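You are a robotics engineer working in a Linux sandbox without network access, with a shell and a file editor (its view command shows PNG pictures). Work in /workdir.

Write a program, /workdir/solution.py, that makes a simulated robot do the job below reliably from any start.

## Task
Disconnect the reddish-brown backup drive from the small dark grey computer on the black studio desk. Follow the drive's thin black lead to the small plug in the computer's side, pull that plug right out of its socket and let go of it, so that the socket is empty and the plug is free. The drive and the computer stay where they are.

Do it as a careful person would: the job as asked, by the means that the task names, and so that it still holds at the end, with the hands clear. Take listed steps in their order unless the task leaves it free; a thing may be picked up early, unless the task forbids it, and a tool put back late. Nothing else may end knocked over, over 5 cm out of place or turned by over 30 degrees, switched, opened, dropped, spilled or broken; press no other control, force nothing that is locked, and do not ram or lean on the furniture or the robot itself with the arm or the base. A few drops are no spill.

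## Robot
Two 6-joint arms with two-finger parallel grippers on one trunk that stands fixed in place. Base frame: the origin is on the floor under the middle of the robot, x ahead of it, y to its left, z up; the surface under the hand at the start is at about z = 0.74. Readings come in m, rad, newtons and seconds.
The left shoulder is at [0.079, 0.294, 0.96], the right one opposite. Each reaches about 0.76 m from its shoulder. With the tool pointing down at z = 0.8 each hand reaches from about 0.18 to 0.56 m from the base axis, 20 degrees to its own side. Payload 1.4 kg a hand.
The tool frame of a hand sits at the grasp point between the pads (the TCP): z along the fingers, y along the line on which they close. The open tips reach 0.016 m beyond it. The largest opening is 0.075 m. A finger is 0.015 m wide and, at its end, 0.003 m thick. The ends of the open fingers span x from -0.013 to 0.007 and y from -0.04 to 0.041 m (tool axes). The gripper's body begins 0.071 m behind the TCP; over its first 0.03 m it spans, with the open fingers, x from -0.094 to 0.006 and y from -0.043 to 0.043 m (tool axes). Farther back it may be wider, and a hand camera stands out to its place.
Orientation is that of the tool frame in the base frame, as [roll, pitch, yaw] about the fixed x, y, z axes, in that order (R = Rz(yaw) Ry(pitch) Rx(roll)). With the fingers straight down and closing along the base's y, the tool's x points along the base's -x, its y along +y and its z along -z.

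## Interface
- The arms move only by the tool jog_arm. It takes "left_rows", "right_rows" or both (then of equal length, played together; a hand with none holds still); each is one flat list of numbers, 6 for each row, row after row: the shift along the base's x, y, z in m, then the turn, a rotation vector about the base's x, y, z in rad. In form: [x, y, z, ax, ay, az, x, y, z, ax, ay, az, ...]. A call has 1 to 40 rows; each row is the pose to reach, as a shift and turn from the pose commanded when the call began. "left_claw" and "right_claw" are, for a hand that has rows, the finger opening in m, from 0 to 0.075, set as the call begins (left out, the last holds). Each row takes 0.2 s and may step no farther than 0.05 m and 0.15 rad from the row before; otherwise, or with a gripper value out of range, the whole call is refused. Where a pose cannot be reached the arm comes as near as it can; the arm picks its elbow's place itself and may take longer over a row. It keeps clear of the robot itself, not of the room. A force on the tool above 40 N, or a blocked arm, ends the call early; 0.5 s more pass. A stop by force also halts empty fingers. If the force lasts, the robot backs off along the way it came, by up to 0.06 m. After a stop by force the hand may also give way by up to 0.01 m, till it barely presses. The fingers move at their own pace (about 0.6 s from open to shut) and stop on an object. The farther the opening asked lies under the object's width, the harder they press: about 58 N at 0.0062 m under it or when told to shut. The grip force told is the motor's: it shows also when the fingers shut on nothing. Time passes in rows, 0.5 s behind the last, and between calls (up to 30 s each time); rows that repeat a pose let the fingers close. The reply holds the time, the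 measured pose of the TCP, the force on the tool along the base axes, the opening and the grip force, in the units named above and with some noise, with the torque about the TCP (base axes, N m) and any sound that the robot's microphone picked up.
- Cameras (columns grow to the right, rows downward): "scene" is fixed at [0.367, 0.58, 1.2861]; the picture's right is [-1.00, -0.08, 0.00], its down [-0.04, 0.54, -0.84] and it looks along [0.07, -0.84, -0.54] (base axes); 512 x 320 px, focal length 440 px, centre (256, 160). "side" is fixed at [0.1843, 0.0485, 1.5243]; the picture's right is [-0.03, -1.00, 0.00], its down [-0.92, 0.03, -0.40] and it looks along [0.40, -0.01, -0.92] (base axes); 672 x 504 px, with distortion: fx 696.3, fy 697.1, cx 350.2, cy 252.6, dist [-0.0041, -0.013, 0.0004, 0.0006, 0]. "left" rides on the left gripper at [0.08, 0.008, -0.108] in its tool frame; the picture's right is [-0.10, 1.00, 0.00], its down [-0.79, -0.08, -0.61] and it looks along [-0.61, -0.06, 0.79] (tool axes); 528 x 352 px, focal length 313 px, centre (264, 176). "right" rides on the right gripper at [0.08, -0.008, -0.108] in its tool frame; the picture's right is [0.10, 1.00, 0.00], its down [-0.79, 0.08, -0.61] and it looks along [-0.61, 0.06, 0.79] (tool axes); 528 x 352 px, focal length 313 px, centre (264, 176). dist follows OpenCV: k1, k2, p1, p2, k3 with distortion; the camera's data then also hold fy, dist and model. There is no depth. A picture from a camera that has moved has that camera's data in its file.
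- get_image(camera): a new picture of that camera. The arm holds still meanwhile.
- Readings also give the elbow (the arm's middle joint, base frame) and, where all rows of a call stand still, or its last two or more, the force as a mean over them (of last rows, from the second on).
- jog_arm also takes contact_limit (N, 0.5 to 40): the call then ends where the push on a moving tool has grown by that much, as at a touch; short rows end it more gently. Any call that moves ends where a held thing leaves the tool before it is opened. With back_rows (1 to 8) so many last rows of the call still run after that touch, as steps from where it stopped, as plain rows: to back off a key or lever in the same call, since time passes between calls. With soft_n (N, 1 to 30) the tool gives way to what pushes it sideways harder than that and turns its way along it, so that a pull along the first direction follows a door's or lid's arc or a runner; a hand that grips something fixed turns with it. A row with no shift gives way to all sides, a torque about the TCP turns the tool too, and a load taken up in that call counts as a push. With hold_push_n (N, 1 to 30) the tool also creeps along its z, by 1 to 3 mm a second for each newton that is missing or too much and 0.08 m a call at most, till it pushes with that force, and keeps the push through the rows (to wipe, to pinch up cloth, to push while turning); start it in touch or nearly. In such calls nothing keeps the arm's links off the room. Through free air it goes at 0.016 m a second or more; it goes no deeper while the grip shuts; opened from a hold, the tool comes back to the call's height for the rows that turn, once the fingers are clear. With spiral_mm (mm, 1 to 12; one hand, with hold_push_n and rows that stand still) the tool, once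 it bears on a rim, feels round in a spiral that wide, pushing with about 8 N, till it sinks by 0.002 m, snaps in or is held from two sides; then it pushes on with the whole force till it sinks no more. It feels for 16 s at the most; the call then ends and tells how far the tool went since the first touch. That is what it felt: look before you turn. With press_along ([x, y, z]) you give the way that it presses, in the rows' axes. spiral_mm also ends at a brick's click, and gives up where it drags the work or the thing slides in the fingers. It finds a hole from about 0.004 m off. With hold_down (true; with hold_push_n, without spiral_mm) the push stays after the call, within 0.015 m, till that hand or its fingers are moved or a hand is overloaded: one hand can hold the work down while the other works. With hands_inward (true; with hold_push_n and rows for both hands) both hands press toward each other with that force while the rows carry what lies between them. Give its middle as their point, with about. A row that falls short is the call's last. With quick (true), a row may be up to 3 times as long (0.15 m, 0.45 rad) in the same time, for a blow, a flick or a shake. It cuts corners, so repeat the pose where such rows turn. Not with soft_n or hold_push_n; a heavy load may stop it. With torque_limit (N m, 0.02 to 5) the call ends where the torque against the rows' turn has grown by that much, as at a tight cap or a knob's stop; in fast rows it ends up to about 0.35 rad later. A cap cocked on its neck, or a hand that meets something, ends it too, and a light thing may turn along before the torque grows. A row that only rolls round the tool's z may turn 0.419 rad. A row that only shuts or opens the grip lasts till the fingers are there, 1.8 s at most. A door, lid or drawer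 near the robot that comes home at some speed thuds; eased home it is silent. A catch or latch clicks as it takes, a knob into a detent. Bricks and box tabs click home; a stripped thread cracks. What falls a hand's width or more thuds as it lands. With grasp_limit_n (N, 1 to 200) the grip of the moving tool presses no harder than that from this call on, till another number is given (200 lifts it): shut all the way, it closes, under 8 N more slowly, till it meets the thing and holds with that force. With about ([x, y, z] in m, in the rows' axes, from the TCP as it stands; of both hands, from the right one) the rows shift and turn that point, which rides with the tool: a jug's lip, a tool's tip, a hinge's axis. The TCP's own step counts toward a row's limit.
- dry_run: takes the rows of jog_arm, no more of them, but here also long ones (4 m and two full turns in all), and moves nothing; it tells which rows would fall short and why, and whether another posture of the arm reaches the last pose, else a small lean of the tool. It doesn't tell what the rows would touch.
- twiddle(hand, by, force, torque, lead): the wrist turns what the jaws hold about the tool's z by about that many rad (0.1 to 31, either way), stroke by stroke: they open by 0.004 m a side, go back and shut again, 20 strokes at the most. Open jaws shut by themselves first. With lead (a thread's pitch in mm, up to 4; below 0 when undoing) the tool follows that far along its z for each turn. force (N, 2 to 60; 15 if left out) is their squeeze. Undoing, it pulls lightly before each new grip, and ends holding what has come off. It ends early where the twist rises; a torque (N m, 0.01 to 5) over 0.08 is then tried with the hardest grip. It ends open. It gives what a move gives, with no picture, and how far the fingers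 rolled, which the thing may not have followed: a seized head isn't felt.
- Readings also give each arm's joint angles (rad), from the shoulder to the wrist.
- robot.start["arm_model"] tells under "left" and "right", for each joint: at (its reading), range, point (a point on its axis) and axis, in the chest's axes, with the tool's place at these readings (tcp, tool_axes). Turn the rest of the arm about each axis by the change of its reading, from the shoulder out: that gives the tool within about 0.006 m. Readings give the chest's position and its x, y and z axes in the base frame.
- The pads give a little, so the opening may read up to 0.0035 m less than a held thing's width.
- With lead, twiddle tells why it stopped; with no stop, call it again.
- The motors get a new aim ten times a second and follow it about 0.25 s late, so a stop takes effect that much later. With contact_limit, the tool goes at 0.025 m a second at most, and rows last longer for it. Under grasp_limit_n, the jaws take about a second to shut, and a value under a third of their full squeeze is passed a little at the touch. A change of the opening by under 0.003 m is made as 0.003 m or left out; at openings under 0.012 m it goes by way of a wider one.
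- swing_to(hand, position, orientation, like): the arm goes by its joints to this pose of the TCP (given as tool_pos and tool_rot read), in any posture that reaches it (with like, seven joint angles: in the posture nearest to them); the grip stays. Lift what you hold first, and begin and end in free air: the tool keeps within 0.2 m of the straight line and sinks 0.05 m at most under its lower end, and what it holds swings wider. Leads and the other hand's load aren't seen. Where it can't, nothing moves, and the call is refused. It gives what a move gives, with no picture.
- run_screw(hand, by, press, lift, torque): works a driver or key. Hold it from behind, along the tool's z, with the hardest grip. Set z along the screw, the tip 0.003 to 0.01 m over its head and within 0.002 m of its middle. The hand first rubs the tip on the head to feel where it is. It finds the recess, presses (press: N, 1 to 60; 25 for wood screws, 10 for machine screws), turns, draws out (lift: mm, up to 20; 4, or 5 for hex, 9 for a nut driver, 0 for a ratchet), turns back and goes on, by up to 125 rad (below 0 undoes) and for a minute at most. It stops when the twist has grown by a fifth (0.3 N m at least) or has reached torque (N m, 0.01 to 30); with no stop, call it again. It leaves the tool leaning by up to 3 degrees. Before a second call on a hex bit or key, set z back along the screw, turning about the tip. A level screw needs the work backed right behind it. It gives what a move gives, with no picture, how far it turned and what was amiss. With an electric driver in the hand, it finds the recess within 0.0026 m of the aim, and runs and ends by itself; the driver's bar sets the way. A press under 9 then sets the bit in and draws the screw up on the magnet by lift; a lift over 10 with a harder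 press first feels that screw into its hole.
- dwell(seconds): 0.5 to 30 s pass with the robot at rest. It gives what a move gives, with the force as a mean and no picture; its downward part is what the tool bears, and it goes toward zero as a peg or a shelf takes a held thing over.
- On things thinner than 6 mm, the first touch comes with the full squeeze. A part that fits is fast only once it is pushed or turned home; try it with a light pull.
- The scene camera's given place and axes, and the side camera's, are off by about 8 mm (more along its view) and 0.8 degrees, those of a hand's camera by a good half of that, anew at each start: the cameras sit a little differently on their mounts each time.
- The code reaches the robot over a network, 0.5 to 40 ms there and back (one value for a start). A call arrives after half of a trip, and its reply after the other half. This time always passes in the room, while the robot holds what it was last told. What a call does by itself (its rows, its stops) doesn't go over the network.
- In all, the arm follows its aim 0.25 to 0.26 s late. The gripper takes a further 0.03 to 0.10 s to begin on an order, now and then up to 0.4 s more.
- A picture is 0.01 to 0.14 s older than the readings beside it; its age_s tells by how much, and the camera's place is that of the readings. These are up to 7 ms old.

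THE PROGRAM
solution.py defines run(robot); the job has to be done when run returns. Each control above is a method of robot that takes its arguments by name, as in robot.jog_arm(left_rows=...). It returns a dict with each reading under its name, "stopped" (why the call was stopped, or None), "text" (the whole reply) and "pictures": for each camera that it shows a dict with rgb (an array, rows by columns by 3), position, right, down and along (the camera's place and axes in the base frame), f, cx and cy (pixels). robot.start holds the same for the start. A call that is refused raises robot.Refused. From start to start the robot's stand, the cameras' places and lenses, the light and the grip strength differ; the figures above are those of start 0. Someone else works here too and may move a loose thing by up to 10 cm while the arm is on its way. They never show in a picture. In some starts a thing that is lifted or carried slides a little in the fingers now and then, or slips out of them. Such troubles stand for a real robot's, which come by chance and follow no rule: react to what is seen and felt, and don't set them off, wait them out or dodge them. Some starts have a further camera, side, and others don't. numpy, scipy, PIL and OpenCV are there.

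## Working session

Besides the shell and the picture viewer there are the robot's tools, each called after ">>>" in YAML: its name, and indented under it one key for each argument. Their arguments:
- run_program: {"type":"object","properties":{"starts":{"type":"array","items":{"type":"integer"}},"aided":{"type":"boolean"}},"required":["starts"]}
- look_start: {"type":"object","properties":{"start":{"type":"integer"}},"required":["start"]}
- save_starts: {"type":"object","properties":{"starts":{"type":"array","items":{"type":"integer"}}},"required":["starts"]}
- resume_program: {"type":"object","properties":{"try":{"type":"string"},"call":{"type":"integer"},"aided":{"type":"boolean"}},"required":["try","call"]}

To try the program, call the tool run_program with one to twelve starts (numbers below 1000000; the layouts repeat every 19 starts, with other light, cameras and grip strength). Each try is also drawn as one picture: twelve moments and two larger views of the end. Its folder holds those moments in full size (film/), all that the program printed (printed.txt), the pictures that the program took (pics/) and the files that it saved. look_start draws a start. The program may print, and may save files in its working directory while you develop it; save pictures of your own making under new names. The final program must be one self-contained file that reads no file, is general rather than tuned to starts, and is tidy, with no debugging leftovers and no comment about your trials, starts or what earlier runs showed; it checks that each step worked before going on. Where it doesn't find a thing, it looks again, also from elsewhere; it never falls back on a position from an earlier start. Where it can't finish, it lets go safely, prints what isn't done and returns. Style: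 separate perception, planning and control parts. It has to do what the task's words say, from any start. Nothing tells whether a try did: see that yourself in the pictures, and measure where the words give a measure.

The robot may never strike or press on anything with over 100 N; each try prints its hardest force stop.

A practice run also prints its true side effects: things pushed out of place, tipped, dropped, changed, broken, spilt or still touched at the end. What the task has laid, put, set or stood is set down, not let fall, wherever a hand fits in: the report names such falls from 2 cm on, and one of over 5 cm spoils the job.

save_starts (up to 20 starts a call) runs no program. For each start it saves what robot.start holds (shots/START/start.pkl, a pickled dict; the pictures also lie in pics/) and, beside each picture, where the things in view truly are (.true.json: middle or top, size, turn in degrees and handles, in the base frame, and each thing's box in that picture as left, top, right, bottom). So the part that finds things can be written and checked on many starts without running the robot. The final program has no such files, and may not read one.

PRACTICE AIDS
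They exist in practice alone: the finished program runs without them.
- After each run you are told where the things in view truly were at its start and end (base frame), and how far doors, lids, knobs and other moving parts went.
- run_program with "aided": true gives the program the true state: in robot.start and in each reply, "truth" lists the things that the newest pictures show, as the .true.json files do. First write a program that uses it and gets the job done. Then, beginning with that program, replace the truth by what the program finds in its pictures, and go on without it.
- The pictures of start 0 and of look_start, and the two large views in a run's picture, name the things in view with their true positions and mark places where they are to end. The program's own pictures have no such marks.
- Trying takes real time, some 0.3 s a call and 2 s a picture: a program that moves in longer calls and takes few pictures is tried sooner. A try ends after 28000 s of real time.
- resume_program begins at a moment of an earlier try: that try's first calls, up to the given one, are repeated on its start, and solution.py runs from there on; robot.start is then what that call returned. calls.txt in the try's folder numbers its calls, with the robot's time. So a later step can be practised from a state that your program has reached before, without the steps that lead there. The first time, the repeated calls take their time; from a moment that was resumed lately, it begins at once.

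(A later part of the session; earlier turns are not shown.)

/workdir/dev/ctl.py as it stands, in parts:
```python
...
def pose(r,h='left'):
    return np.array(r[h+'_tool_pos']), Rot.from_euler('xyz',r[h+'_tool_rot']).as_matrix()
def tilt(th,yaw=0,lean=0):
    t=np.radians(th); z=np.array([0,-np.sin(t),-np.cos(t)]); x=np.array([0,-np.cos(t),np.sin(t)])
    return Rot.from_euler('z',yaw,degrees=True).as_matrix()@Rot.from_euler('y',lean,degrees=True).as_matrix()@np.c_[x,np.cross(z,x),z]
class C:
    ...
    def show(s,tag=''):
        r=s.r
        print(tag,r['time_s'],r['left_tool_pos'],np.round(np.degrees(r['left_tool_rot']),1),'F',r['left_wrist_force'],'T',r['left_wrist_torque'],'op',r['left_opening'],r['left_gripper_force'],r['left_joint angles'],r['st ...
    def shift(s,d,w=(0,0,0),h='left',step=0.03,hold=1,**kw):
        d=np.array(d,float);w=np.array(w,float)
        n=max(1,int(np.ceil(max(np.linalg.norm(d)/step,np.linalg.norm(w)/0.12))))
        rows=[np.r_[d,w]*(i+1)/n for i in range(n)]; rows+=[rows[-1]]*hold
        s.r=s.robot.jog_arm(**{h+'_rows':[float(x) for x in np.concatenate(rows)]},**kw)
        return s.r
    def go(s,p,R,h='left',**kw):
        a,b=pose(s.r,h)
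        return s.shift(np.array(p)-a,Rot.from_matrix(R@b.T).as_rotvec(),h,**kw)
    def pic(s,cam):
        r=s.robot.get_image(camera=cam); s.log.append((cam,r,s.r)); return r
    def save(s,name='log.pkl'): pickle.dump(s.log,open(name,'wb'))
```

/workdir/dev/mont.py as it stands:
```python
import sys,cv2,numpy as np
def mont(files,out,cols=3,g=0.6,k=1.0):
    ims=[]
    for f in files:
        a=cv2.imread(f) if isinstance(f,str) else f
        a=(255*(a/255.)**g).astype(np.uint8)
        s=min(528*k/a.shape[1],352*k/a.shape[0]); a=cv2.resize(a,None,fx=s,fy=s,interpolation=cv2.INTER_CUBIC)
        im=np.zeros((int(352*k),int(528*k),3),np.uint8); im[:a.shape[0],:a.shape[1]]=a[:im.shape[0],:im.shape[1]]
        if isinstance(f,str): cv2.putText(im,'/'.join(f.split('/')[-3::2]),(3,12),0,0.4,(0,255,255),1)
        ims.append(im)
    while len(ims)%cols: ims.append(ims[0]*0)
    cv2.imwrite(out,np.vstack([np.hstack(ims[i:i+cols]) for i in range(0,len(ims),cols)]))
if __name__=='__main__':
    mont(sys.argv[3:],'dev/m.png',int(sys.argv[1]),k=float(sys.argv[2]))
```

```bash
cd /workdir; grep -v truth runs/003_start0/printed.txt | grep . | cut -c1-220; python3 dev/mont.py 3 1 $(ls runs/003_start0/pics/*left.png | sed -n '2,7p;14,16p')
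```

```text
[0.535 0.032 0.79 ]
up 1.5 [0.3364, 0.2087, 0.9578] [ 179.7    0.4 -179.9] F [2.7, -0.9, 1.7] T [-0.05, -0.01, 0.02] op 0.0 43.6 [0.281, 0.23, 0.0, 1.655, 1.251, 1.578, 0.283] None
(-0.03, 0.11, 0.11) 6.6 [0.5056, 0.1418, 0.9072] [-178.2  -49.6  -96.9] F [1.3, 0.2, 0.6] T [0.07, -0.03, -0.04] op 0.0359 0.0 [0.009, 0.88, 0.0, 1.225, 1.119, 0.709, 1.436] None
(-0.03, 0.11, 0.11) 7.5 [0.5057, 0.1414, 0.8981] [179.5 -49.9 -94.5] F [-2.4, -0.8, 0.9] T [0.1, -0.01, -0.01] op 0.0359 0.1 [0.009, 0.899, 0.0, 1.229, 1.108, 0.703, 1.452] None
(0, 0.03, 0.05) 9.5 [0.5322, 0.0646, 0.8412] [179.3 -41.1 -89.2] F [1.2, 0.6, -0.2] T [-0.1, 0.06, -0.05] op 0.0359 0.0 [0.194, 0.967, 0.0, 1.25, 0.761, 0.869, 1.834] None
(0, 0.03, 0.05) 10.4 [0.5366, 0.0623, 0.8409] [-179.5  -40.1  -90.1] F [-7.5, 0.5, 1.2] T [-0.05, -0.04, 0.04] op 0.0359 0.0 [0.201, 0.976, 0.0, 1.222, 0.768, 0.89, 1.836] None
(0, 0.012, 0.025) 11.6 [0.5352, 0.0426, 0.8152] [179.7 -39.6 -89.8] F [-4.5, 1.6, 2.1] T [-0.04, -0.01, -0.03] op 0.0359 0.1 [0.243, 1.037, 0.0, 1.211, 0.702, 0.902, 1.881] None
(0, 0.012, 0.025) 12.6 [0.5369, 0.0428, 0.8156] [-179.7  -39.7  -90.2] F [-1.2, 1.3, 1.0] T [0.01, 0.03, 0.01] op 0.0359 0.1 [0.241, 1.037, 0.0, 1.211, 0.695, 0.902, 1.881] None
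(0, 0.005, 0.004) 13.8 [0.5389, 0.0374, 0.7995] [-178.4  -40.2  -91.2] F [-1.0, 0.6, 2.1] T [0.08, -0.05, -0.03] op 0.0359 0.0 [0.25, 1.073, 0.0, 1.215, 0.63, 0.899, 1.888] None
(0, 0.005, 0.004) 14.7 [0.5363, 0.0358, 0.7954] [-179.3  -40.5  -90.4] F [-0.4, 0.1, 2.5] T [0.07, -0.03, -0.04] op 0.0359 0.1 [0.253, 1.077, 0.0, 1.227, 0.616, 0.894, 1.899] None
shut 16.5 [0.5338, 0.0358, 0.7946] [179.9 -40.5 -90. ] F [-3.2, 0.6, 2.6] T [0.12, -0.16, 0.15] op 0.0151 58.1 [0.253, 1.079, 0.0, 1.227, 0.627, 0.89, 1.897] None
pull 17.9 [0.535, 0.0379, 0.7942] [179.8 -40.5 -89.8] F [0.1, -1.0, 2.9] T [0.21, -0.08, 0.22] op 0.0151 58.2 [0.25, 1.079, 0.0, 1.227, 0.628, 0.89, 1.897] None
pull 19.2 [0.5351, 0.0387, 0.794] [179.8 -40.6 -89.6] F [-3.8, -3.5, 2.7] T [0.23, 0.01, 0.25] op 0.0151 57.8 [0.248, 1.08, 0.0, 1.229, 0.628, 0.888, 1.895] None
pull 20.6 [0.5352, 0.0391, 0.7941] [179.8 -40.7 -89.6] F [2.1, -5.4, 1.0] T [0.38, 0.06, 0.36] op 0.0151 58.0 [0.246, 1.079, 0.0, 1.23, 0.625, 0.887, 1.895] None
pull 22.0 [0.5355, 0.0397, 0.7943] [179.8 -40.8 -89.6] F [2.5, -6.3, 0.5] T [0.34, -0.04, 0.61] op 0.0151 57.9 [0.244, 1.079, 0.0, 1.232, 0.623, 0.885, 1.895] None
pull 23.4 [0.5353, 0.0402, 0.7941] [-180.   -41.2  -89.8] F [1.7, -8.0, 1.1] T [0.43, -0.03, 0.61] op 0.0151 57.9 [0.243, 1.079, 0.0, 1.236, 0.616, 0.878, 1.892] None
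pull 24.7 [0.5352, 0.0408, 0.7938] [-179.9  -41.3  -89.8] F [3.8, -9.5, 0.2] T [0.48, 0.13, 0.69] op 0.0151 57.7 [0.241, 1.079, 0.0, 1.239, 0.613, 0.874, 1.89] None
pull 26.1 [0.535, 0.0413, 0.7939] [180.  -41.4 -89.9] F [6.2, -12.4, 0.2] T [0.45, 0.16, 0.68] op 0.0151 57.9 [0.239, 1.079, 0.0, 1.241, 0.614, 0.873, 1.888] None
pull 27.5 [0.535, 0.0419, 0.7936] [-179.8  -41.4  -90. ] F [3.7, -13.8, 0.2] T [0.43, 0.18, 0.75] op 0.0151 58.1 [0.237, 1.079, 0.0, 1.241, 0.614, 0.873, 1.885] None
down 29.1 [0.5353, 0.0381, 0.7944] [-180.   -42.5  -89.8] F [-5.0, 0.7, 1.3] T [0.28, -0.14, 0.25] op 0.0151 58.5 [0.241, 1.084, 0.0, 1.243, 0.597, 0.855, 1.897] stopped in row 5 (left hand): the force on the tool change
open 30.9 [0.5354, 0.0381, 0.7946] [-179.9  -42.6  -89.9] F [1.1, -0.9, 1.0] T [0.02, 0.0, 0.05] op 0.0351 0.0 [0.241, 1.084, 0.0, 1.243, 0.597, 0.855, 1.895] None
up 32.0 [0.5331, 0.0612, 0.8347] [179.  -41.9 -89.1] F [0.7, -1.2, -1.4] T [-0.02, -0.02, 0.07] op 0.0353 0.0 [0.197, 0.99, 0.0, 1.241, 0.744, 0.855, 1.84] None
up 33.4 [0.5365, 0.112, 0.9018] [179.  -41.3 -89.1] F [1.0, -0.3, -1.7] T [0.05, -0.02, 0.01] op 0.0353 0.0 [0.094, 0.901, 0.0, 1.121, 1.047, 0.852, 1.703] None
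up 35.4 [0.3866, 0.1601, 0.9085] [179.6 -41.2 -89.6] F [4.9, 0.5, -1.2] T [0.07, 0.09, 0.04] op 0.0353 0.0 [-0.009, 0.351, 0.0, 1.998, 0.801, 0.852, 1.564] None
```

View /workdir/dev/m.png

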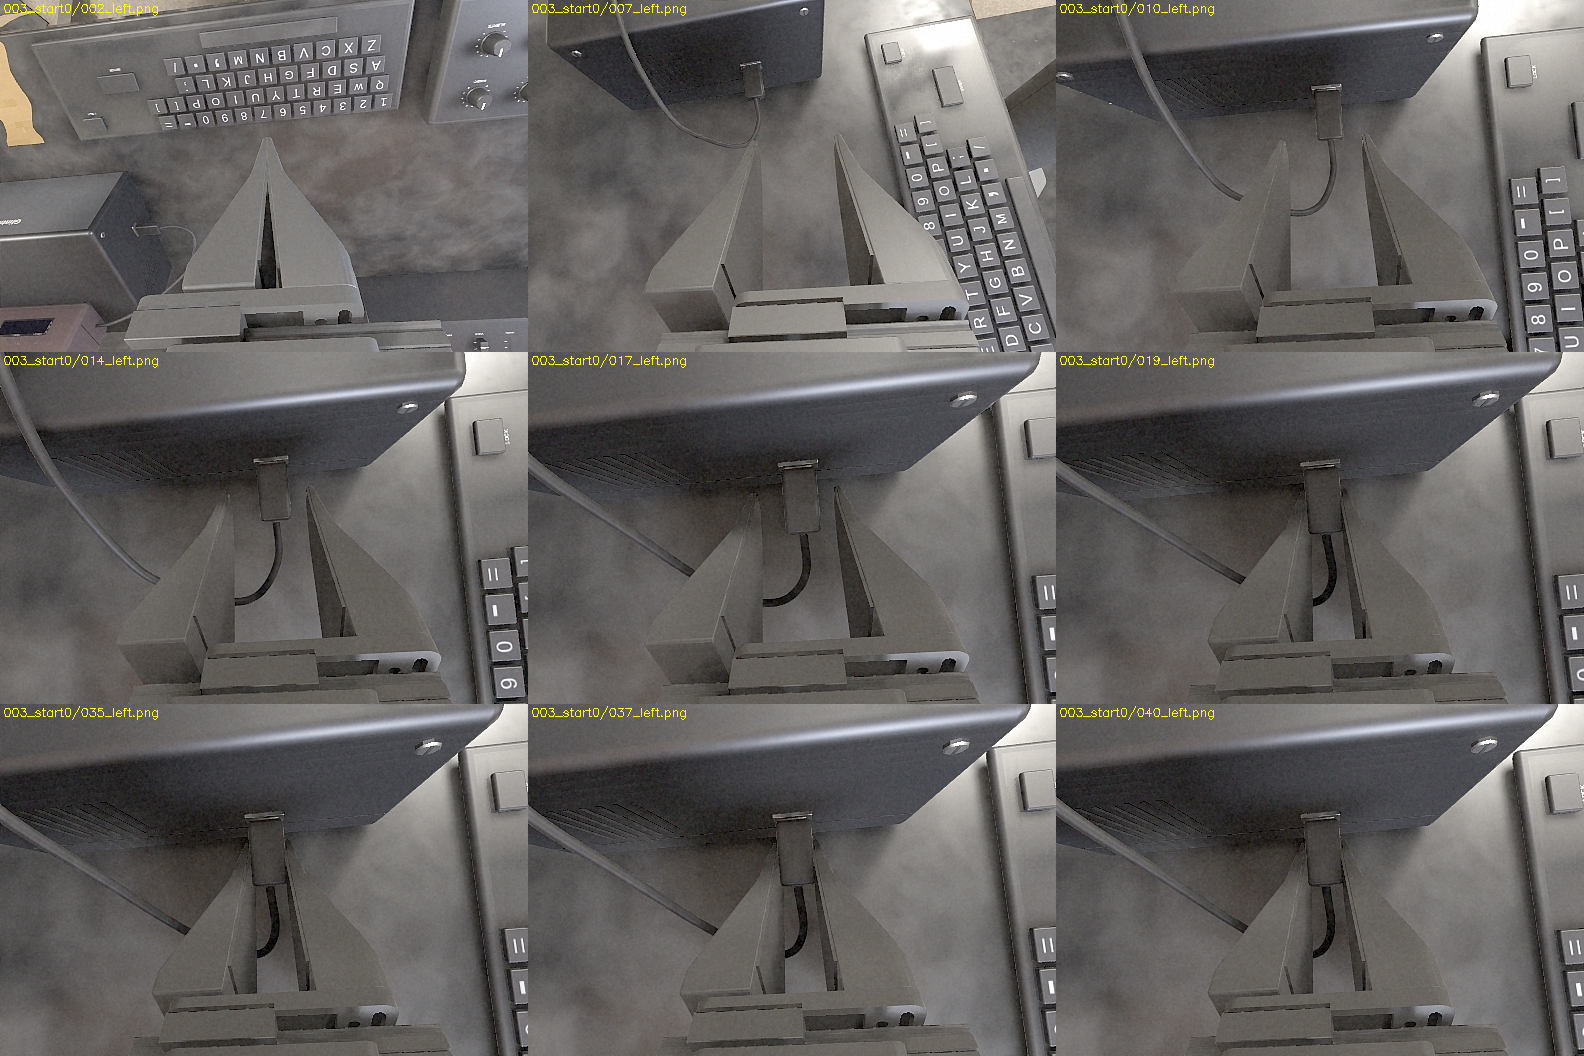

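```bash
cd /workdir; cat > dev/exp2.py <<'E'
def run(robot):
    np.set_printoptions(suppress=True,precision=4,linewidth=200)
    c=C(robot)
    def tr(r): print('   truth',[(t['name'],t['centre'],t.get('yaw'),t.get('tilt'),t.get('corners')) for t in r['truth'] if 'key' not in t['name'] and 'bar' not in t['name']])
    P=np.array([t for t in robot.start['truth'] if 'plug' in t['name']][0]['centre']); print(P)
    p,R=pose(c.r)
    c.go([p[0],p[1],0.94],R,left_claw=0.0); c.show('up'); c.pic('left')
    c.shift((0,0,0),left_claw=0.036,hold=2)
    for d,th,yaw in [((-0.03,0.11,0.11),50,-5),((0,0.03,0.05),40,0),((0,0.012,0.025),40,0),((0,0.005,0.004),40,0)]:
        for k in range(2):
            c.go(P+d,tilt(th,yaw),step=0.02); c.show(str(d))
        r=c.pic('left')
    c.shift((0,0,0),left_claw=0.0,hold=4); c.show('shut'); tr(c.pic('left'))
    y0=pose(c.r)[0][1]
    for i in range(16):
        c.shift((0,0.008,0),step=0.004); c.show('pull %d'%(8*i+8)); print(c.r['text'][-200:] if 'sound' in c.r['text'] else ''); 
        if pose(c.r)[0][1]-y0>0.03 or c.r['stopped']: break
    r=c.pic('left'); tr(r)
    c.shift((0,0,-0.035),step=0.005,contact_limit=8); c.show('down'); tr(c.pic('left')); c.pic('scene')
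    c.shift((0,0,0),left_claw=0.035,hold=4); c.show('open'); tr(c.pic('left'))
    c.shift((0,0.02,0.05)); c.show('up'); tr(c.pic('left'))
    c.shift((0,0.03,0.07)); c.show('up'); tr(c.pic('left'))
    c.shift((-0.15,0.05,0.0)); c.show('up'); tr(c.pic('scene'))
    c.save()
E
cat dev/ctl.py dev/exp2.py > solution.py
```

```text
(no output)
```

>>> run_program:
  starts: [0,1,2]
  aided: true

```text
start 0: the program ran to its end; ended at 31 s after 35 calls; force stops 0; side effects: none; picture: runs/004_start0/film.png
truly, at the start (base frame, m): backup drive plug middle [0.535, 0.032, 0.79], turned 81.0 degrees; space bar middle [0.325, 0.21, 0.753], slid to -0.0 (shut 0.0, open 0.003); typing key n middle [0.346, 0.199, 0.753], slid to -0.0 (shut 0.0, open 0.002); typing key b middle [0.346, 0.221, 0.753], slid to -0.0 (shut 0.0, open 0.002); typing key h middle [0.366, 0.205, 0.753], slid to -0.0 (shut 0.0, open 0.002); typing key m middle [0.346, 0.178, 0.753], slid to -0.0 (shut 0.0, open 0.002); typing key v middle [0.346, 0.242, 0.753], slid to -0.0 (shut 0.0, open 0.002); typing key g middle [0.366, 0.227, 0.753], slid to -0.0 (shut 0.0, open 0.002); typing key j middle [0.366, 0.184, 0.753], slid to -0.0 (shut 0.0, open 0.002); typing key f middle [0.366, 0.248, 0.753], slid to -0.0 (shut 0.0, open 0.002); typing key y middle [0.386, 0.211, 0.753], slid to -0.0 (shut 0.0, open 0.002); typing key u middle [0.386, 0.19, 0.753], slid to -0.0 (shut 0.0, open 0.002); typing key comma middle [0.346, 0.156, 0.753], slid to -0.0 (shut 0.0, open 0.002); typing key t middle [0.386, 0.233, 0.753], slid to -0.0 (shut 0.0, open 0.002); typing key c middle [0.346, 0.264, 0.753], slid to -0.0 (shut 0.0, open 0.002); typing key k middle [0.366, 0.162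, 0.753], slid to -0.0 (shut 0.0, open 0.002)
truly, at the end (base frame, m): backup drive plug middle [0.582, 0.03, 0.748], turned -178.0 degrees; typing key eight middle [0.406, 0.174, 0.753], slid to -0.0 (shut 0.0, open 0.002); typing key i middle [0.386, 0.168, 0.753], slid to -0.0 (shut 0.0, open 0.002); typing key nine middle [0.406, 0.153, 0.753], slid to -0.0 (shut 0.0, open 0.002); typing key u middle [0.386, 0.19, 0.753], slid to -0.0 (shut 0.0, open 0.002); typing key o middle [0.386, 0.147, 0.753], slid to -0.0 (shut 0.0, open 0.002); typing key seven middle [0.406, 0.196, 0.753], slid to -0.0 (shut 0.0, open 0.002); typing key k middle [0.366, 0.162, 0.753], slid to -0.0 (shut 0.0, open 0.002); typing key j middle [0.366, 0.184, 0.753], slid to -0.0 (shut 0.0, open 0.002); typing key zero middle [0.406, 0.131, 0.753], slid to -0.0 (shut 0.0, open 0.002); typing key y middle [0.386, 0.211, 0.753], slid to -0.0 (shut 0.0, open 0.002); typing key l middle [0.366, 0.141, 0.753], slid to -0.0 (shut 0.0, open 0.002); typing key p middle [0.386, 0.125, 0.753], slid to -0.0 (shut 0.0, open 0.002); typing key six middle [0.406, 0.217, 0.753], slid to -0.0 (shut 0.0, open 0.002); typing key h middle [0.366, 0.205, 0.753], slid to -0.0 (shut 0.0, open 0.002); typing key m middle [0.346, 0.178, 0.753], slid to -0.0 (shut 0.0, open 0.002)
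truly, parts that move: space bar slides from 0 (shut) to 3 (open) mm: -0 at the start, -0 to -0 on the way, -0 at the end; typing key n slides from 0 (shut) to 2 (open) mm: -0 at the start, -0 to -0 on the way, -0 at the end; typing key b slides from 0 (shut) to 2 (open) mm: -0 at the start, -0 to -0 on the way, -0 at the end; typing key h slides from 0 (shut) to 2 (open) mm: -0 at the start, -0 to -0 on the way, -0 at the end; typing key m slides from 0 (shut) to 2 (open) mm: -0 at the start, -0 to -0 on the way, -0 at the end; typing key v slides from 0 (shut) to 2 (open) mm: -0 at the start, -0 to -0 on the way, -0 at the end; typing key g slides from 0 (shut) to 2 (open) mm: -0 at the start, -0 to -0 on the way, -0 at the end; typing key j slides from 0 (shut) to 2 (open) mm: -0 at the start, -0 to -0 on the way, -0 at the end
 -93.8] F [5.5, -3.2, 0.8] T [0.04, -0.13, -0.1] op 0.0151 57.6 [0.168, 1.075, 0.0, 1.229, 0.642, 0.831, 1.777] None

   truth [('backup drive plug', [0.545, 0.065, 0.801], 141.0, 93, None), ('backup drive lead', [0.585, 0.053, 0.824], None, None, [[0.61, -0.033, 0.875], [0.561, 0.109, 0.781], [0.547, 0.099, 0.794], [0.61, -0.033, 0.875]]), ('computer', [0.57, -0.1, 0.797], -90.0, 0, None)]
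down 24.7 [0.5461, 0.0654, 0.7996] [-173.2  -44.7  -96.4] F [1.0, -0.3, 0.2] T [-0.11, -0.08, -0.04] op 0.0151 58.2 [0.176, 1.091, 0.0, 1.232, 0.593, 0.81, 1.775] stopped in row 6 (left hand): the force on the tool changed by as much as was asked; the commanded pose now lies on the row's line, as far along as the tool got
   truth [('backup drive plug', [0.546, 0.06, 0.796], 139.0, 94, None), ('backup drive lead', [0.587, 0.05, 0.822], None, None, [[0.61, -0.033, 0.875], [0.563, 0.103, 0.776], [0.548, 0.093, 0.789], [0.61, -0.033, 0.875]]), ('computer', [0.57, -0.1, 0.797], -90.0, 0, None)]
open 26.5 [0.5452, 0.0666, 0.7977] [-173.9  -44.   -95.8] F [-0.5, -1.1, 0.3] T [-0.09, -0.05, -0.06] op 0.0351 0.1 [0.176, 1.091, 0.0, 1.232, 0.602, 0.822, 1.775] None
   truth [('backup drive plug', [0.582, 0.03, 0.748], -178.0, 90, None), ('backup drive lead', [0.605, 0.039, 0.807], None, None, [[0.61, -0.033, 0.875], [0.605, 0.078, 0.754], [0.592, 0.076, 0.744], [0.61, -0.033, 0.875]]), ('computer', [0.57, -0.1, 0.797], -90.0, 0, None)]
up 27.7 [0.5416, 0.0884, 0.8403] [-175.9  -43.5  -94. ] F [2.0, -0.7, -1.9] T [-0.06, 0.02, -0.01] op 0.0351 0.1 [0.134, 0.997, 0.0, 1.223, 0.764, 0.822, 1.726] None
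   truth [('backup drive plug', [0.582, 0.03, 0.748], -178.0, 90, None), ('backup drive lead', [0.605, 0.039, 0.807], None, None, [[0.61, -0.033, 0.875], [0.605, 0.078, 0.754], [0.592, 0.076, 0.744], [0.61, -0.033, 0.875]]), ('computer', [0.57, -0.1, 0.797], -90.0, 0, None)]
up 29.0 [0.543, 0.1211, 0.9059] [-176.2  -43.   -93.8] F [-0.1, -0.5, -1.0] T [0.03, 0.01, 0.05] op 0.0351 0.0 [0.068, 0.913, 0.0, 1.1, 1.035, 0.822, 1.635] None
   truth [('backup drive plug', [0.582, 0.03, 0.748], -178.0, 90, None), ('backup drive lead', [0.605, 0.039, 0.807], None, None, [[0.61, -0.033, 0.875], [0.605, 0.078, 0.754], [0.592, 0.076, 0.744], [0.61, -0.033, 0.875]])]
up 31.0 [0.3978, 0.1704, 0.913] [-175.6  -42.7  -94.3] F [4.1, -0.1, 0.9] T [0.1, 0.04, 0.05] op 0.0351 0.0 [-0.045, 0.38, 0.0, 1.953, 0.815, 0.822, 1.477] None
   truth [('backup drive plug', [0.582, 0.03, 0.748], -178.0, 90, None)]

start 1: the program ran to its end; ended at 31 s after 35 calls; force stops 0; side effects: none; picture: runs/004_start1/film.png
truly, at the start (base frame, m): backup drive plug middle [0.535, -0.018, 0.79], turned 81.0 degrees; typing key b middle [0.346, 0.171, 0.753], slid to -0.0 (shut 0.0, open 0.002); typing key g middle [0.366, 0.177, 0.753], slid to -0.0 (shut 0.0, open 0.002); typing key h middle [0.366, 0.155, 0.753], slid to -0.0 (shut 0.0, open 0.002); typing key n middle [0.346, 0.149, 0.753], slid to -0.0 (shut 0.0, open 0.002); typing key v middle [0.346, 0.192, 0.753], slid to -0.0 (shut 0.0, open 0.002); typing key y middle [0.386, 0.161, 0.753], slid to -0.0 (shut 0.0, open 0.002); typing key f middle [0.366, 0.198, 0.753], slid to -0.0 (shut 0.0, open 0.002); space bar middle [0.325, 0.16, 0.753], slid to -0.0 (shut 0.0, open 0.003); typing key t middle [0.386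, 0.183, 0.753], slid to -0.0 (shut 0.0, open 0.002); typing key j middle [0.366, 0.134, 0.753], slid to -0.0 (shut 0.0, open 0.002); typing key u middle [0.386, 0.14, 0.753], slid to -0.0 (shut 0.0, open 0.002); typing key m middle [0.346, 0.128, 0.753], slid to -0.0 (shut 0.0, open 0.002); typing key c middle [0.346, 0.214, 0.753], slid to -0.0 (shut 0.0, open 0.002); typing key r middle [0.386, 0.204, 0.753], slid to -0.0 (shut 0.0, open 0.002); typing key six middle [0.406, 0.167, 0.753], slid to -0.0 (shut 0.0, open 0.002)
truly, at the end (base frame, m): backup drive plug middle [0.576, -0.018, 0.748], turned 175.0 degrees; typing key i middle [0.386, 0.118, 0.753], slid to -0.0 (shut 0.0, open 0.002); typing key eight middle [0.406, 0.124, 0.753], slid to -0.0 (shut 0.0, open 0.002); typing key o middle [0.386, 0.097, 0.753], slid to -0.0 (shut 0.0, open 0.002); typing key nine middle [0.406, 0.103, 0.753], slid to -0.0 (shut 0.0, open 0.002); typing key u middle [0.386, 0.14, 0.753], slid to -0.0 (shut 0.0, open 0.002); typing key k middle [0.366, 0.112, 0.753], slid to -0.0 (shut 0.0, open 0.002); typing key j middle [0.366, 0.134, 0.753], slid to -0.0 (shut 0.0, open 0.002); typing key seven middle [0.406, 0.146, 0.753], slid to -0.0 (shut 0.0, open 0.002); typing key l middle [0.366, 0.091, 0.753], slid to -0.0 (shut 0.0, open 0.002); typing key zero middle [0.406, 0.081, 0.753], slid to -0.0 (shut 0.0, open 0.002); typing key p middle [0.386, 0.075, 0.753], slid to -0.0 (shut 0.0, open 0.002); typing key y middle [0.386, 0.161, 0.753], slid to -0.0 (shut 0.0, open 0.002); typing key h middle [0.366, 0.155, 0.753], slid to -0.0 (shut 0.0, open 0.002); typing key comma middle [0.346, 0.106, 0.753], slid to -0.0 (shut 0.0, open 0.002); typing key m middle [0.346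, 0.128, 0.753], slid to -0.0 (shut 0.0, open 0.002)
truly, parts that move: typing key b slides from 0 (shut) to 2 (open) mm: -0 at the start, -0 to -0 on the way, -0 at the end; typing key g slides from 0 (shut) to 2 (open) mm: -0 at the start, -0 to -0 on the way, -0 at the end; typing key h slides from 0 (shut) to 2 (open) mm: -0 at the start, -0 to -0 on the way, -0 at the end; typing key n slides from 0 (shut) to 2 (open) mm: -0 at the start, -0 to -0 on the way, -0 at the end; typing key v slides from 0 (shut) to 2 (open) mm: -0 at the start, -0 to -0 on the way, -0 at the end; typing key y slides from 0 (shut) to 2 (open) mm: -0 at the start, -0 to -0 on the way, -0 at the end; typing key f slides from 0 (shut) to 2 (open) mm: -0 at the start, -0 to -0 on the way, -0 at the end; space bar slides from 0 (shut) to 3 (open) mm: -0 at the start, -0 to -0 on the way, -0 at the end
 F [8.0, -5.7, -0.8] T [0.1, -0.11, -0.13] op 0.0153 51.3 [0.278, 1.098, 0.0, 1.185, 0.578, 0.862, 1.897] None

   truth [('backup drive plug', [0.54, 0.011, 0.799], 161.0, 91, None), ('backup drive lead', [0.583, 0.002, 0.825], None, None, [[0.61, -0.083, 0.875], [0.557, 0.057, 0.782], [0.542, 0.045, 0.793], [0.61, -0.083, 0.875]]), ('computer', [0.57, -0.15, 0.797], -90.0, 0, None)]
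down 24.3 [0.5444, 0.0145, 0.8023] [-173.2  -43.9  -96.8] F [-3.3, 0.0, 0.9] T [-0.08, -0.03, -0.06] op 0.0153 50.8 [0.279, 1.107, 0.0, 1.187, 0.543, 0.848, 1.894] stopped in row 5 (left hand): the force on the tool changed by as much as was asked; the commanded pose now lies on the row's line, as far along as the tool got
   truth [('backup drive plug', [0.542, 0.009, 0.797], 153.0, 92, None), ('backup drive lead', [0.585, 0.001, 0.824], None, None, [[0.61, -0.083, 0.875], [0.563, 0.054, 0.781], [0.544, 0.043, 0.791], [0.61, -0.083, 0.875]]), ('computer', [0.57, -0.15, 0.797], -90.0, 0, None)]
open 26.5 [0.5444, 0.0139, 0.803] [-173.3  -44.   -96.9] F [-0.7, -0.3, -0.1] T [0.01, -0.01, 0.01] op 0.0354 0.0 [0.279, 1.107, 0.0, 1.183, 0.546, 0.845, 1.894] None
   truth [('backup drive plug', [0.576, -0.018, 0.748], 175.0, 90, None), ('backup drive lead', [0.603, -0.01, 0.807], None, None, [[0.61, -0.083, 0.875], [0.603, 0.03, 0.755], [0.587, 0.024, 0.745], [0.61, -0.083, 0.875]]), ('computer', [0.57, -0.15, 0.797], -90.0, 0, None)]
up 27.6 [0.5412, 0.0363, 0.8431] [-175.9  -42.8  -94.5] F [5.9, -0.5, -2.6] T [0.02, -0.04, 0.0] op 0.0354 0.1 [0.241, 1.009, 0.0, 1.183, 0.707, 0.853, 1.854] None
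   truth [('backup drive plug', [0.576, -0.018, 0.748], 175.0, 90, None), ('backup drive lead', [0.603, -0.01, 0.807], None, None, [[0.61, -0.083, 0.875], [0.603, 0.03, 0.755], [0.587, 0.024, 0.745], [0.61, -0.083, 0.875]]), ('computer', [0.57, -0.15, 0.797], -90.0, 0, None)]
up 28.9 [0.5419, 0.0657, 0.9097] [-176.6  -42.4  -94. ] F [-0.3, -0.2, -2.6] T [0.05, 0.0, 0.09] op 0.0354 0.0 [0.183, 0.913, 0.0, 1.082, 0.963, 0.846, 1.778] None
   truth [('backup drive plug', [0.576, -0.018, 0.748], 175.0, 90, None), ('backup drive lead', [0.603, -0.01, 0.807], None, None, [[0.61, -0.083, 0.875], [0.603, 0.03, 0.755], [0.587, 0.024, 0.745], [0.61, -0.083, 0.875]])]
up 30.9 [0.393, 0.1175, 0.9162] [-175.5  -42.4  -94.8] F [3.0, -0.2, 1.2] T [0.04, 0.05, -0.03] op 0.0354 0.0 [0.112, 0.333, 0.0, 2.005, 0.67, 0.836, 1.682] None
   truth [('backup drive plug', [0.576, -0.018, 0.748], 175.0, 90, None)]

start 2: the program ran to its end; ended at 31 s after 35 calls; force stops 0; side effects: none; picture: runs/004_start2/film.png
truly, at the start (base frame, m): backup drive plug middle [0.485, -0.018, 0.79], turned 81.0 degrees; typing key l middle [0.316, 0.091, 0.753], slid to -0.0 (shut 0.0, open 0.002); typing key o middle [0.336, 0.097, 0.753], slid to -0.0 (shut 0.0, open 0.002); typing key k middle [0.316, 0.112, 0.753], slid to -0.0 (shut 0.0, open 0.002); typing key i middle [0.336, 0.118, 0.753], slid to -0.0 (shut 0.0, open 0.002); typing key p middle [0.336, 0.075, 0.753], slid to -0.0 (shut 0.0, open 0.002); typing key comma middle [0.296, 0.106, 0.753], slid to -0.0 (shut 0.0, open 0.002); typing key semicolon middle [0.316, 0.069, 0.753], slid to -0.0 (shut 0.0, open 0.002); typing key full stop middle [0.296, 0.085, 0.753], slid to -0.0 (shut 0.0, open 0.002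); typing key nine middle [0.356, 0.103, 0.753], slid to -0.0 (shut 0.0, open 0.002); typing key j middle [0.316, 0.134, 0.753], slid to -0.0 (shut 0.0, open 0.002); typing key zero middle [0.356, 0.081, 0.753], slid to -0.0 (shut 0.0, open 0.002); typing key m middle [0.296, 0.128, 0.753], slid to -0.0 (shut 0.0, open 0.002); typing key eight middle [0.356, 0.124, 0.753], slid to -0.0 (shut 0.0, open 0.002); typing key solidus middle [0.296, 0.063, 0.753], slid to -0.0 (shut 0.0, open 0.002); typing key u middle [0.336, 0.14, 0.753], slid to -0.0 (shut 0.0, open 0.002)
truly, at the end (base frame, m): backup drive plug middle [0.534, -0.019, 0.748], turned 180.0 degrees; typing key eight middle [0.356, 0.124, 0.753], slid to -0.0 (shut 0.0, open 0.002); typing key nine middle [0.356, 0.103, 0.753], slid to -0.0 (shut 0.0, open 0.002); typing key i middle [0.336, 0.118, 0.753], slid to -0.0 (shut 0.0, open 0.002); typing key o middle [0.336, 0.097, 0.753], slid to -0.0 (shut 0.0, open 0.002); typing key u middle [0.336, 0.14, 0.753], slid to -0.0 (shut 0.0, open 0.002); typing key seven middle [0.356, 0.146, 0.753], slid to -0.0 (shut 0.0, open 0.002); typing key zero middle [0.356, 0.081, 0.753], slid to -0.0 (shut 0.0, open 0.002); typing key k middle [0.316, 0.112, 0.753], slid to -0.0 (shut 0.0, open 0.002); typing key j middle [0.316, 0.134, 0.753], slid to -0.0 (shut 0.0, open 0.002); typing key l middle [0.316, 0.091, 0.753], slid to -0.0 (shut 0.0, open 0.002); typing key p middle [0.336, 0.075, 0.753], slid to -0.0 (shut 0.0, open 0.002); typing key y middle [0.336, 0.161, 0.753], slid to -0.0 (shut 0.0, open 0.002); typing key six middle [0.356, 0.167, 0.753], slid to -0.0 (shut 0.0, open 0.002); typing key h middle [0.316, 0.155, 0.753], slid to -0.0 (shut 0.0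, open 0.002); typing key m middle [0.296, 0.128, 0.753], slid to -0.0 (shut 0.0, open 0.002)
truly, parts that move: typing key l slides from 0 (shut) to 2 (open) mm: -0 at the start, -0 to -0 on the way, -0 at the end; typing key o slides from 0 (shut) to 2 (open) mm: -0 at the start, -0 to -0 on the way, -0 at the end; typing key k slides from 0 (shut) to 2 (open) mm: -0 at the start, -0 to -0 on the way, -0 at the end; typing key i slides from 0 (shut) to 2 (open) mm: -0 at the start, -0 to -0 on the way, -0 at the end; typing key p slides from 0 (shut) to 2 (open) mm: -0 at the start, -0 to -0 on the way, -0 at the end; typing key comma slides from 0 (shut) to 2 (open) mm: -0 at the start, -0 to -0 on the way, -0 at the end; typing key semicolon slides from 0 (shut) to 2 (open) mm: -0 at the start, -0 to -0 on the way, -0 at the end; typing key full stop slides from 0 (shut) to 2 (open) mm: -0 at the start, -0 to -0 on the way, -0 at the end
94.8] F [4.8, -3.4, 0.6] T [0.06, -0.08, -0.04] op 0.0149 55.1 [0.297, 0.92, 0.0, 1.546, 0.347, 0.86, 1.946] None

   truth [('backup drive plug', [0.502, 0.013, 0.803], 155.0, 91, None), ('backup drive lead', [0.537, 0.003, 0.824], None, None, [[0.56, -0.083, 0.875], [0.518, 0.056, 0.781], [0.502, 0.05, 0.793], [0.56, -0.083, 0.875]]), ('computer', [0.52, -0.15, 0.797], -90.0, 0, None)]
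down 24.8 [0.5002, 0.0144, 0.8038] [-171.6  -45.3  -97.5] F [1.5, -0.3, -1.1] T [-0.1, -0.04, -0.02] op 0.0149 54.4 [0.302, 0.941, 0.0, 1.546, 0.293, 0.84, 1.943] stopped in row 6 (left hand): the force on the tool changed by as much as was asked; the commanded pose now lies on the row's line, as far along as the tool got
   truth [('backup drive plug', [0.503, 0.009, 0.798], 148.0, 93, None), ('backup drive lead', [0.539, 0.0, 0.821], None, None, [[0.56, -0.083, 0.875], [0.52, 0.05, 0.775], [0.503, 0.042, 0.791], [0.56, -0.083, 0.875]]), ('computer', [0.52, -0.15, 0.797], -90.0, 0, None)]
open 26.6 [0.4997, 0.0147, 0.8032] [-172.   -45.1  -97.2] F [0.7, -1.0, 0.3] T [-0.15, -0.08, -0.01] op 0.0348 0.1 [0.302, 0.941, 0.0, 1.546, 0.297, 0.841, 1.943] None
   truth [('backup drive plug', [0.534, -0.019, 0.748], 180.0, 90, None), ('backup drive lead', [0.556, -0.012, 0.806], None, None, [[0.56, -0.083, 0.875], [0.56, 0.028, 0.753], [0.539, 0.019, 0.745], [0.56, -0.083, 0.875]]), ('computer', [0.52, -0.15, 0.797], -90.0, 0, None)]
up 27.8 [0.4982, 0.0365, 0.8454] [-173.8  -44.2  -95.4] F [4.9, -1.5, -2.5] T [0.0, 0.01, 0.08] op 0.0348 0.0 [0.26, 0.827, 0.0, 1.548, 0.466, 0.841, 1.895] None
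   truth [('backup drive plug', [0.534, -0.019, 0.748], 180.0, 90, None), ('backup drive lead', [0.556, -0.012, 0.806], None, None, [[0.56, -0.083, 0.875], [0.56, 0.028, 0.753], [0.539, 0.019, 0.745], [0.56, -0.083, 0.875]]), ('computer', [0.52, -0.15, 0.797], -90.0, 0, None)]
up 29.1 [0.4971, 0.0673, 0.9112] [-174.5  -43.8  -94.9] F [5.7, 0.0, -3.0] T [0.05, 0.02, 0.01] op 0.0348 0.0 [0.195, 0.698, 0.0, 1.478, 0.735, 0.831, 1.808] None
   truth [('backup drive plug', [0.534, -0.019, 0.748], 180.0, 90, None), ('backup drive lead', [0.556, -0.012, 0.806], None, None, [[0.56, -0.083, 0.875], [0.56, 0.028, 0.753], [0.539, 0.019, 0.745], [0.56, -0.083, 0.875]])]
up 31.1 [0.3499, 0.117, 0.9183] [-173.9  -43.8  -95.4] F [3.8, -0.3, -0.5] T [0.05, 0.03, 0.06] op 0.0348 0.1 [0.126, 0.173, 0.0, 2.225, 0.567, 0.817, 1.716] None
   truth [('backup drive plug', [0.534, -0.019, 0.748], 180.0, 90, None)]
```

```bash
cd /workdir; for s in 0 1 2; do grep -E "^(shut|pull|down|open)" runs/004_start$s/printed.txt | cut -c1-150; done; python3 dev/mont.py 3 1 $(for s in 0 1 2; do ls runs/004_start$s/pics/*left.png | sed -n '7,8p;11p'; done)
```

```text
shut 16.0 [0.5339, 0.0351, 0.7936] [179.4 -40.9 -89.7] F [2.6, 0.9, 1.7] T [0.05, -0.16, 0.13] op 0.0151 57.8 [0.253, 1.087, 0.0, 1.22, 0.63, 0.881, 1
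pull 8 17.1 [0.5352, 0.0381, 0.7933] [179.4 -40.9 -89.5] F [-0.7, -2.4, 1.7] T [0.15, -0.05, 0.32] op 0.0151 58.2 [0.246, 1.087, 0.0, 1.22, 0.632, 0.8
pull 16 18.3 [0.5353, 0.0387, 0.7933] [179.5 -41.  -89.5] F [4.1, -6.0, 0.1] T [0.25, 0.05, 0.38] op 0.0151 57.8 [0.244, 1.087, 0.0, 1.222, 0.632, 0.8
pull 24 19.4 [0.5353, 0.0397, 0.7932] [179.6 -41.2 -89.6] F [3.3, -7.7, -0.6] T [0.37, 0.03, 0.58] op 0.0151 58.4 [0.243, 1.087, 0.0, 1.223, 0.628, 0.
pull 32 20.6 [0.5351, 0.0407, 0.7933] [179.7 -41.3 -89.8] F [2.9, -11.7, 0.5] T [0.44, 0.04, 0.72] op 0.0151 58.2 [0.241, 1.087, 0.0, 1.227, 0.627, 0.
pull 40 21.7 [0.5352, 0.0415, 0.7929] [179.8 -41.4 -89.9] F [2.3, -14.4, 0.3] T [0.54, 0.19, 0.81] op 0.0151 57.8 [0.239, 1.087, 0.0, 1.227, 0.625, 0.
pull 48 22.8 [0.5445, 0.0719, 0.8031] [-175.8  -43.4  -93.8] F [5.5, -3.2, 0.8] T [0.04, -0.13, -0.1] op 0.0151 57.6 [0.168, 1.075, 0.0, 1.229, 0.642,
down 24.7 [0.5461, 0.0654, 0.7996] [-173.2  -44.7  -96.4] F [1.0, -0.3, 0.2] T [-0.11, -0.08, -0.04] op 0.0151 58.2 [0.176, 1.091, 0.0, 1.232, 0.593, 
open 26.5 [0.5452, 0.0666, 0.7977] [-173.9  -44.   -95.8] F [-0.5, -1.1, 0.3] T [-0.09, -0.05, -0.06] op 0.0351 0.1 [0.176, 1.091, 0.0, 1.232, 0.602, 
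shut 16.1 [0.5361, -0.0144, 0.7951] [179.6 -40.5 -89.8] F [1.0, 1.2, 2.5] T [0.1, 0.14, -0.26] op 0.0153 51.2 [0.349, 1.133, 0.0, 1.122, 0.611, 0.913,
pull 8 17.2 [0.5374, -0.012, 0.7946] [-179.9  -40.7  -90.1] F [4.0, -3.2, 0.5] T [0.22, 0.32, -0.19] op 0.0151 50.9 [0.342, 1.133, 0.0, 1.126, 0.604, 
pull 16 18.4 [0.5375, -0.0113, 0.795] [-179.5  -41.2  -90.6] F [7.5, -7.1, -0.3] T [0.33, 0.39, -0.11] op 0.0151 51.4 [0.34, 1.131, 0.0, 1.134, 0.592,
pull 24 19.5 [0.5376, -0.0106, 0.7949] [-179.   -41.5  -91. ] F [9.7, -9.4, 0.0] T [0.35, 0.48, -0.08] op 0.0151 51.6 [0.337, 1.129, 0.0, 1.141, 0.579
pull 32 20.6 [0.5378, -0.0097, 0.7945] [-178.6  -41.9  -91.3] F [9.4, -11.8, -0.1] T [0.36, 0.55, 0.0] op 0.0153 51.0 [0.335, 1.127, 0.0, 1.15, 0.567,
pull 40 21.7 [0.5463, 0.0154, 0.8008] [-175.3  -42.7  -94. ] F [7.1, -3.9, -0.2] T [0.1, -0.15, -0.04] op 0.0153 50.4 [0.281, 1.108, 0.0, 1.171, 0.569
pull 48 22.8 [0.5425, 0.0175, 0.8036] [-175.   -42.9  -95.2] F [8.0, -5.7, -0.8] T [0.1, -0.11, -0.13] op 0.0153 51.3 [0.278, 1.098, 0.0, 1.185, 0.578
down 24.3 [0.5444, 0.0145, 0.8023] [-173.2  -43.9  -96.8] F [-3.3, 0.0, 0.9] T [-0.08, -0.03, -0.06] op 0.0153 50.8 [0.279, 1.107, 0.0, 1.187, 0.543, 
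open 26.5 [0.5444, 0.0139, 0.803] [-173.3  -44.   -96.9] F [-0.7, -0.3, -0.1] T [0.01, -0.01, 0.01] op 0.0354 0.0 [0.279, 1.107, 0.0, 1.183, 0.546, 0.
shut 16.3 [0.4813, -0.0147, 0.7952] [178.8 -40.5 -90.1] F [-3.3, 2.6, 4.4] T [0.05, -0.06, -0.01] op 0.0149 55.6 [0.387, 0.949, 0.0, 1.496, 0.407, 0.9
pull 8 17.4 [0.4824, -0.013, 0.7952] [179.2 -41.  -90.3] F [1.3, -1.0, 2.6] T [0.35, -0.01, 0.14] op 0.0149 54.6 [0.382, 0.949, 0.0, 1.503, 0.396, 0.9
pull 16 18.6 [0.4825, -0.0122, 0.7954] [179.9 -41.6 -90.8] F [3.9, -4.7, -0.1] T [0.33, 0.05, 0.17] op 0.0149 54.5 [0.379, 0.948, 0.0, 1.515, 0.374, 0
pull 24 19.7 [0.483, -0.0111, 0.7953] [-179.4  -42.1  -91.4] F [4.4, -8.8, -0.3] T [0.32, 0.04, 0.29] op 0.0149 55.1 [0.375, 0.948, 0.0, 1.524, 0.36, 
pull 32 20.8 [0.4831, -0.0102, 0.7953] [-178.8  -42.6  -92. ] F [4.5, -11.8, 0.0] T [0.33, 0.08, 0.32] op 0.0151 54.9 [0.372, 0.946, 0.0, 1.531, 0.346
pull 40 21.9 [0.4827, -0.009, 0.7952] [-178.4  -43.   -92.5] F [7.0, -15.2, 0.6] T [0.31, 0.2, 0.29] op 0.0149 56.5 [0.368, 0.946, 0.0, 1.539, 0.335, 
pull 48 23.1 [0.4979, 0.02, 0.807] [-174.3  -43.8  -94.8] F [4.8, -3.4, 0.6] T [0.06, -0.08, -0.04] op 0.0149 55.1 [0.297, 0.92, 0.0, 1.546, 0.347, 0.
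down 24.8 [0.5002, 0.0144, 0.8038] [-171.6  -45.3  -97.5] F [1.5, -0.3, -1.1] T [-0.1, -0.04, -0.02] op 0.0149 54.4 [0.302, 0.941, 0.0, 1.546, 0.293, 
open 26.6 [0.4997, 0.0147, 0.8032] [-172.   -45.1  -97.2] F [0.7, -1.0, 0.3] T [-0.15, -0.08, -0.01] op 0.0348 0.1 [0.302, 0.941, 0.0, 1.546, 0.297, 0
```

View /workdir/dev/m.png

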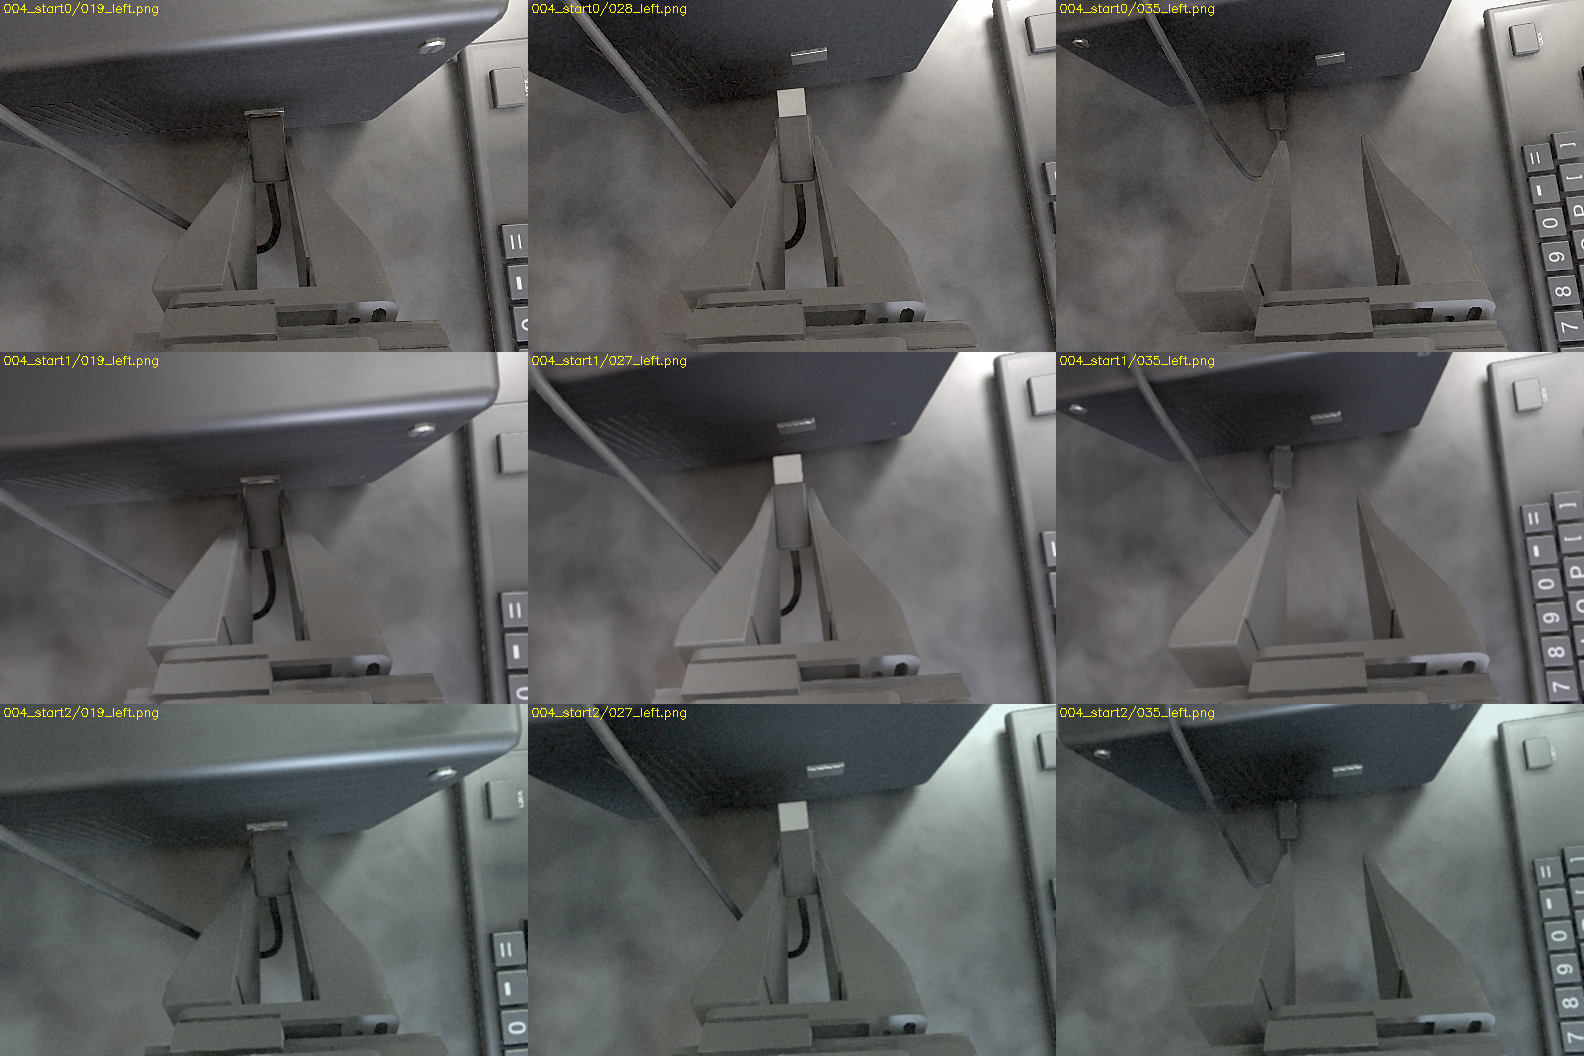

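>>> save_starts:
  starts: [20,21,22,23,24,25,26,27,28,29,30,31,32,33,34,35,36,37,38,39]

```text
shots/20: start.pkl, pics/000_scene.true.json, pics/000_right.true.json, pics/000_left.true.json, pics/000_side.true.json
shots/21: start.pkl, pics/000_scene.true.json, pics/000_right.true.json, pics/000_left.true.json, pics/000_side.true.json
shots/22: start.pkl, pics/000_scene.true.json, pics/000_right.true.json, pics/000_left.true.json, pics/000_side.true.json
shots/23: start.pkl, pics/000_scene.true.json, pics/000_right.true.json, pics/000_left.true.json, pics/000_side.true.json
shots/24: start.pkl, pics/000_scene.true.json, pics/000_right.true.json, pics/000_left.true.json, pics/000_side.true.json
shots/25: start.pkl, pics/000_scene.true.json, pics/000_right.true.json, pics/000_left.true.json, pics/000_side.true.json
shots/26: start.pkl, pics/000_scene.true.json, pics/000_right.true.json, pics/000_left.true.json, pics/000_side.true.json
shots/27: start.pkl, pics/000_scene.true.json, pics/000_right.true.json, pics/000_left.true.json, pics/000_side.true.json
shots/28: start.pkl, pics/000_scene.true.json, pics/000_right.true.json, pics/000_left.true.json, pics/000_side.true.json
shots/29: start.pkl, pics/000_scene.true.json, pics/000_right.true.json, pics/000_left.true.json, pics/000_side.true.json
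shots/30: start.pkl, pics/000_scene.true.json, pics/000_right.true.json, pics/000_left.true.json, pics/000_side.true.json
shots/31: start.pkl, pics/000_scene.true.json, pics/000_right.true.json, pics/000_left.true.json, pics/000_side.true.json
shots/32: start.pkl, pics/000_scene.true.json, pics/000_right.true.json, pics/000_left.true.json, pics/000_side.true.json
shots/33: start.pkl, pics/000_scene.true.json, pics/000_right.true.json, pics/000_left.true.json, pics/000_side.true.json
shots/34: start.pkl, pics/000_scene.true.json, pics/000_right.true.json, pics/000_left.true.json, pics/000_side.true.json
shots/35: start.pkl, pics/000_scene.true.json, pics/000_right.true.json, pics/000_left.true.json, pics/000_side.true.json
shots/36: start.pkl, pics/000_scene.true.json, pics/000_right.true.json, pics/000_left.true.json, pics/000_side.true.json
shots/37: start.pkl, pics/000_scene.true.json, pics/000_right.true.json, pics/000_left.true.json, pics/000_side.true.json
shots/38: start.pkl, pics/000_scene.true.json, pics/000_right.true.json, pics/000_left.true.json, pics/000_side.true.json
shots/39: start.pkl, pics/000_scene.true.json, pics/000_right.true.json, pics/000_left.true.json, pics/000_side.true.json
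```

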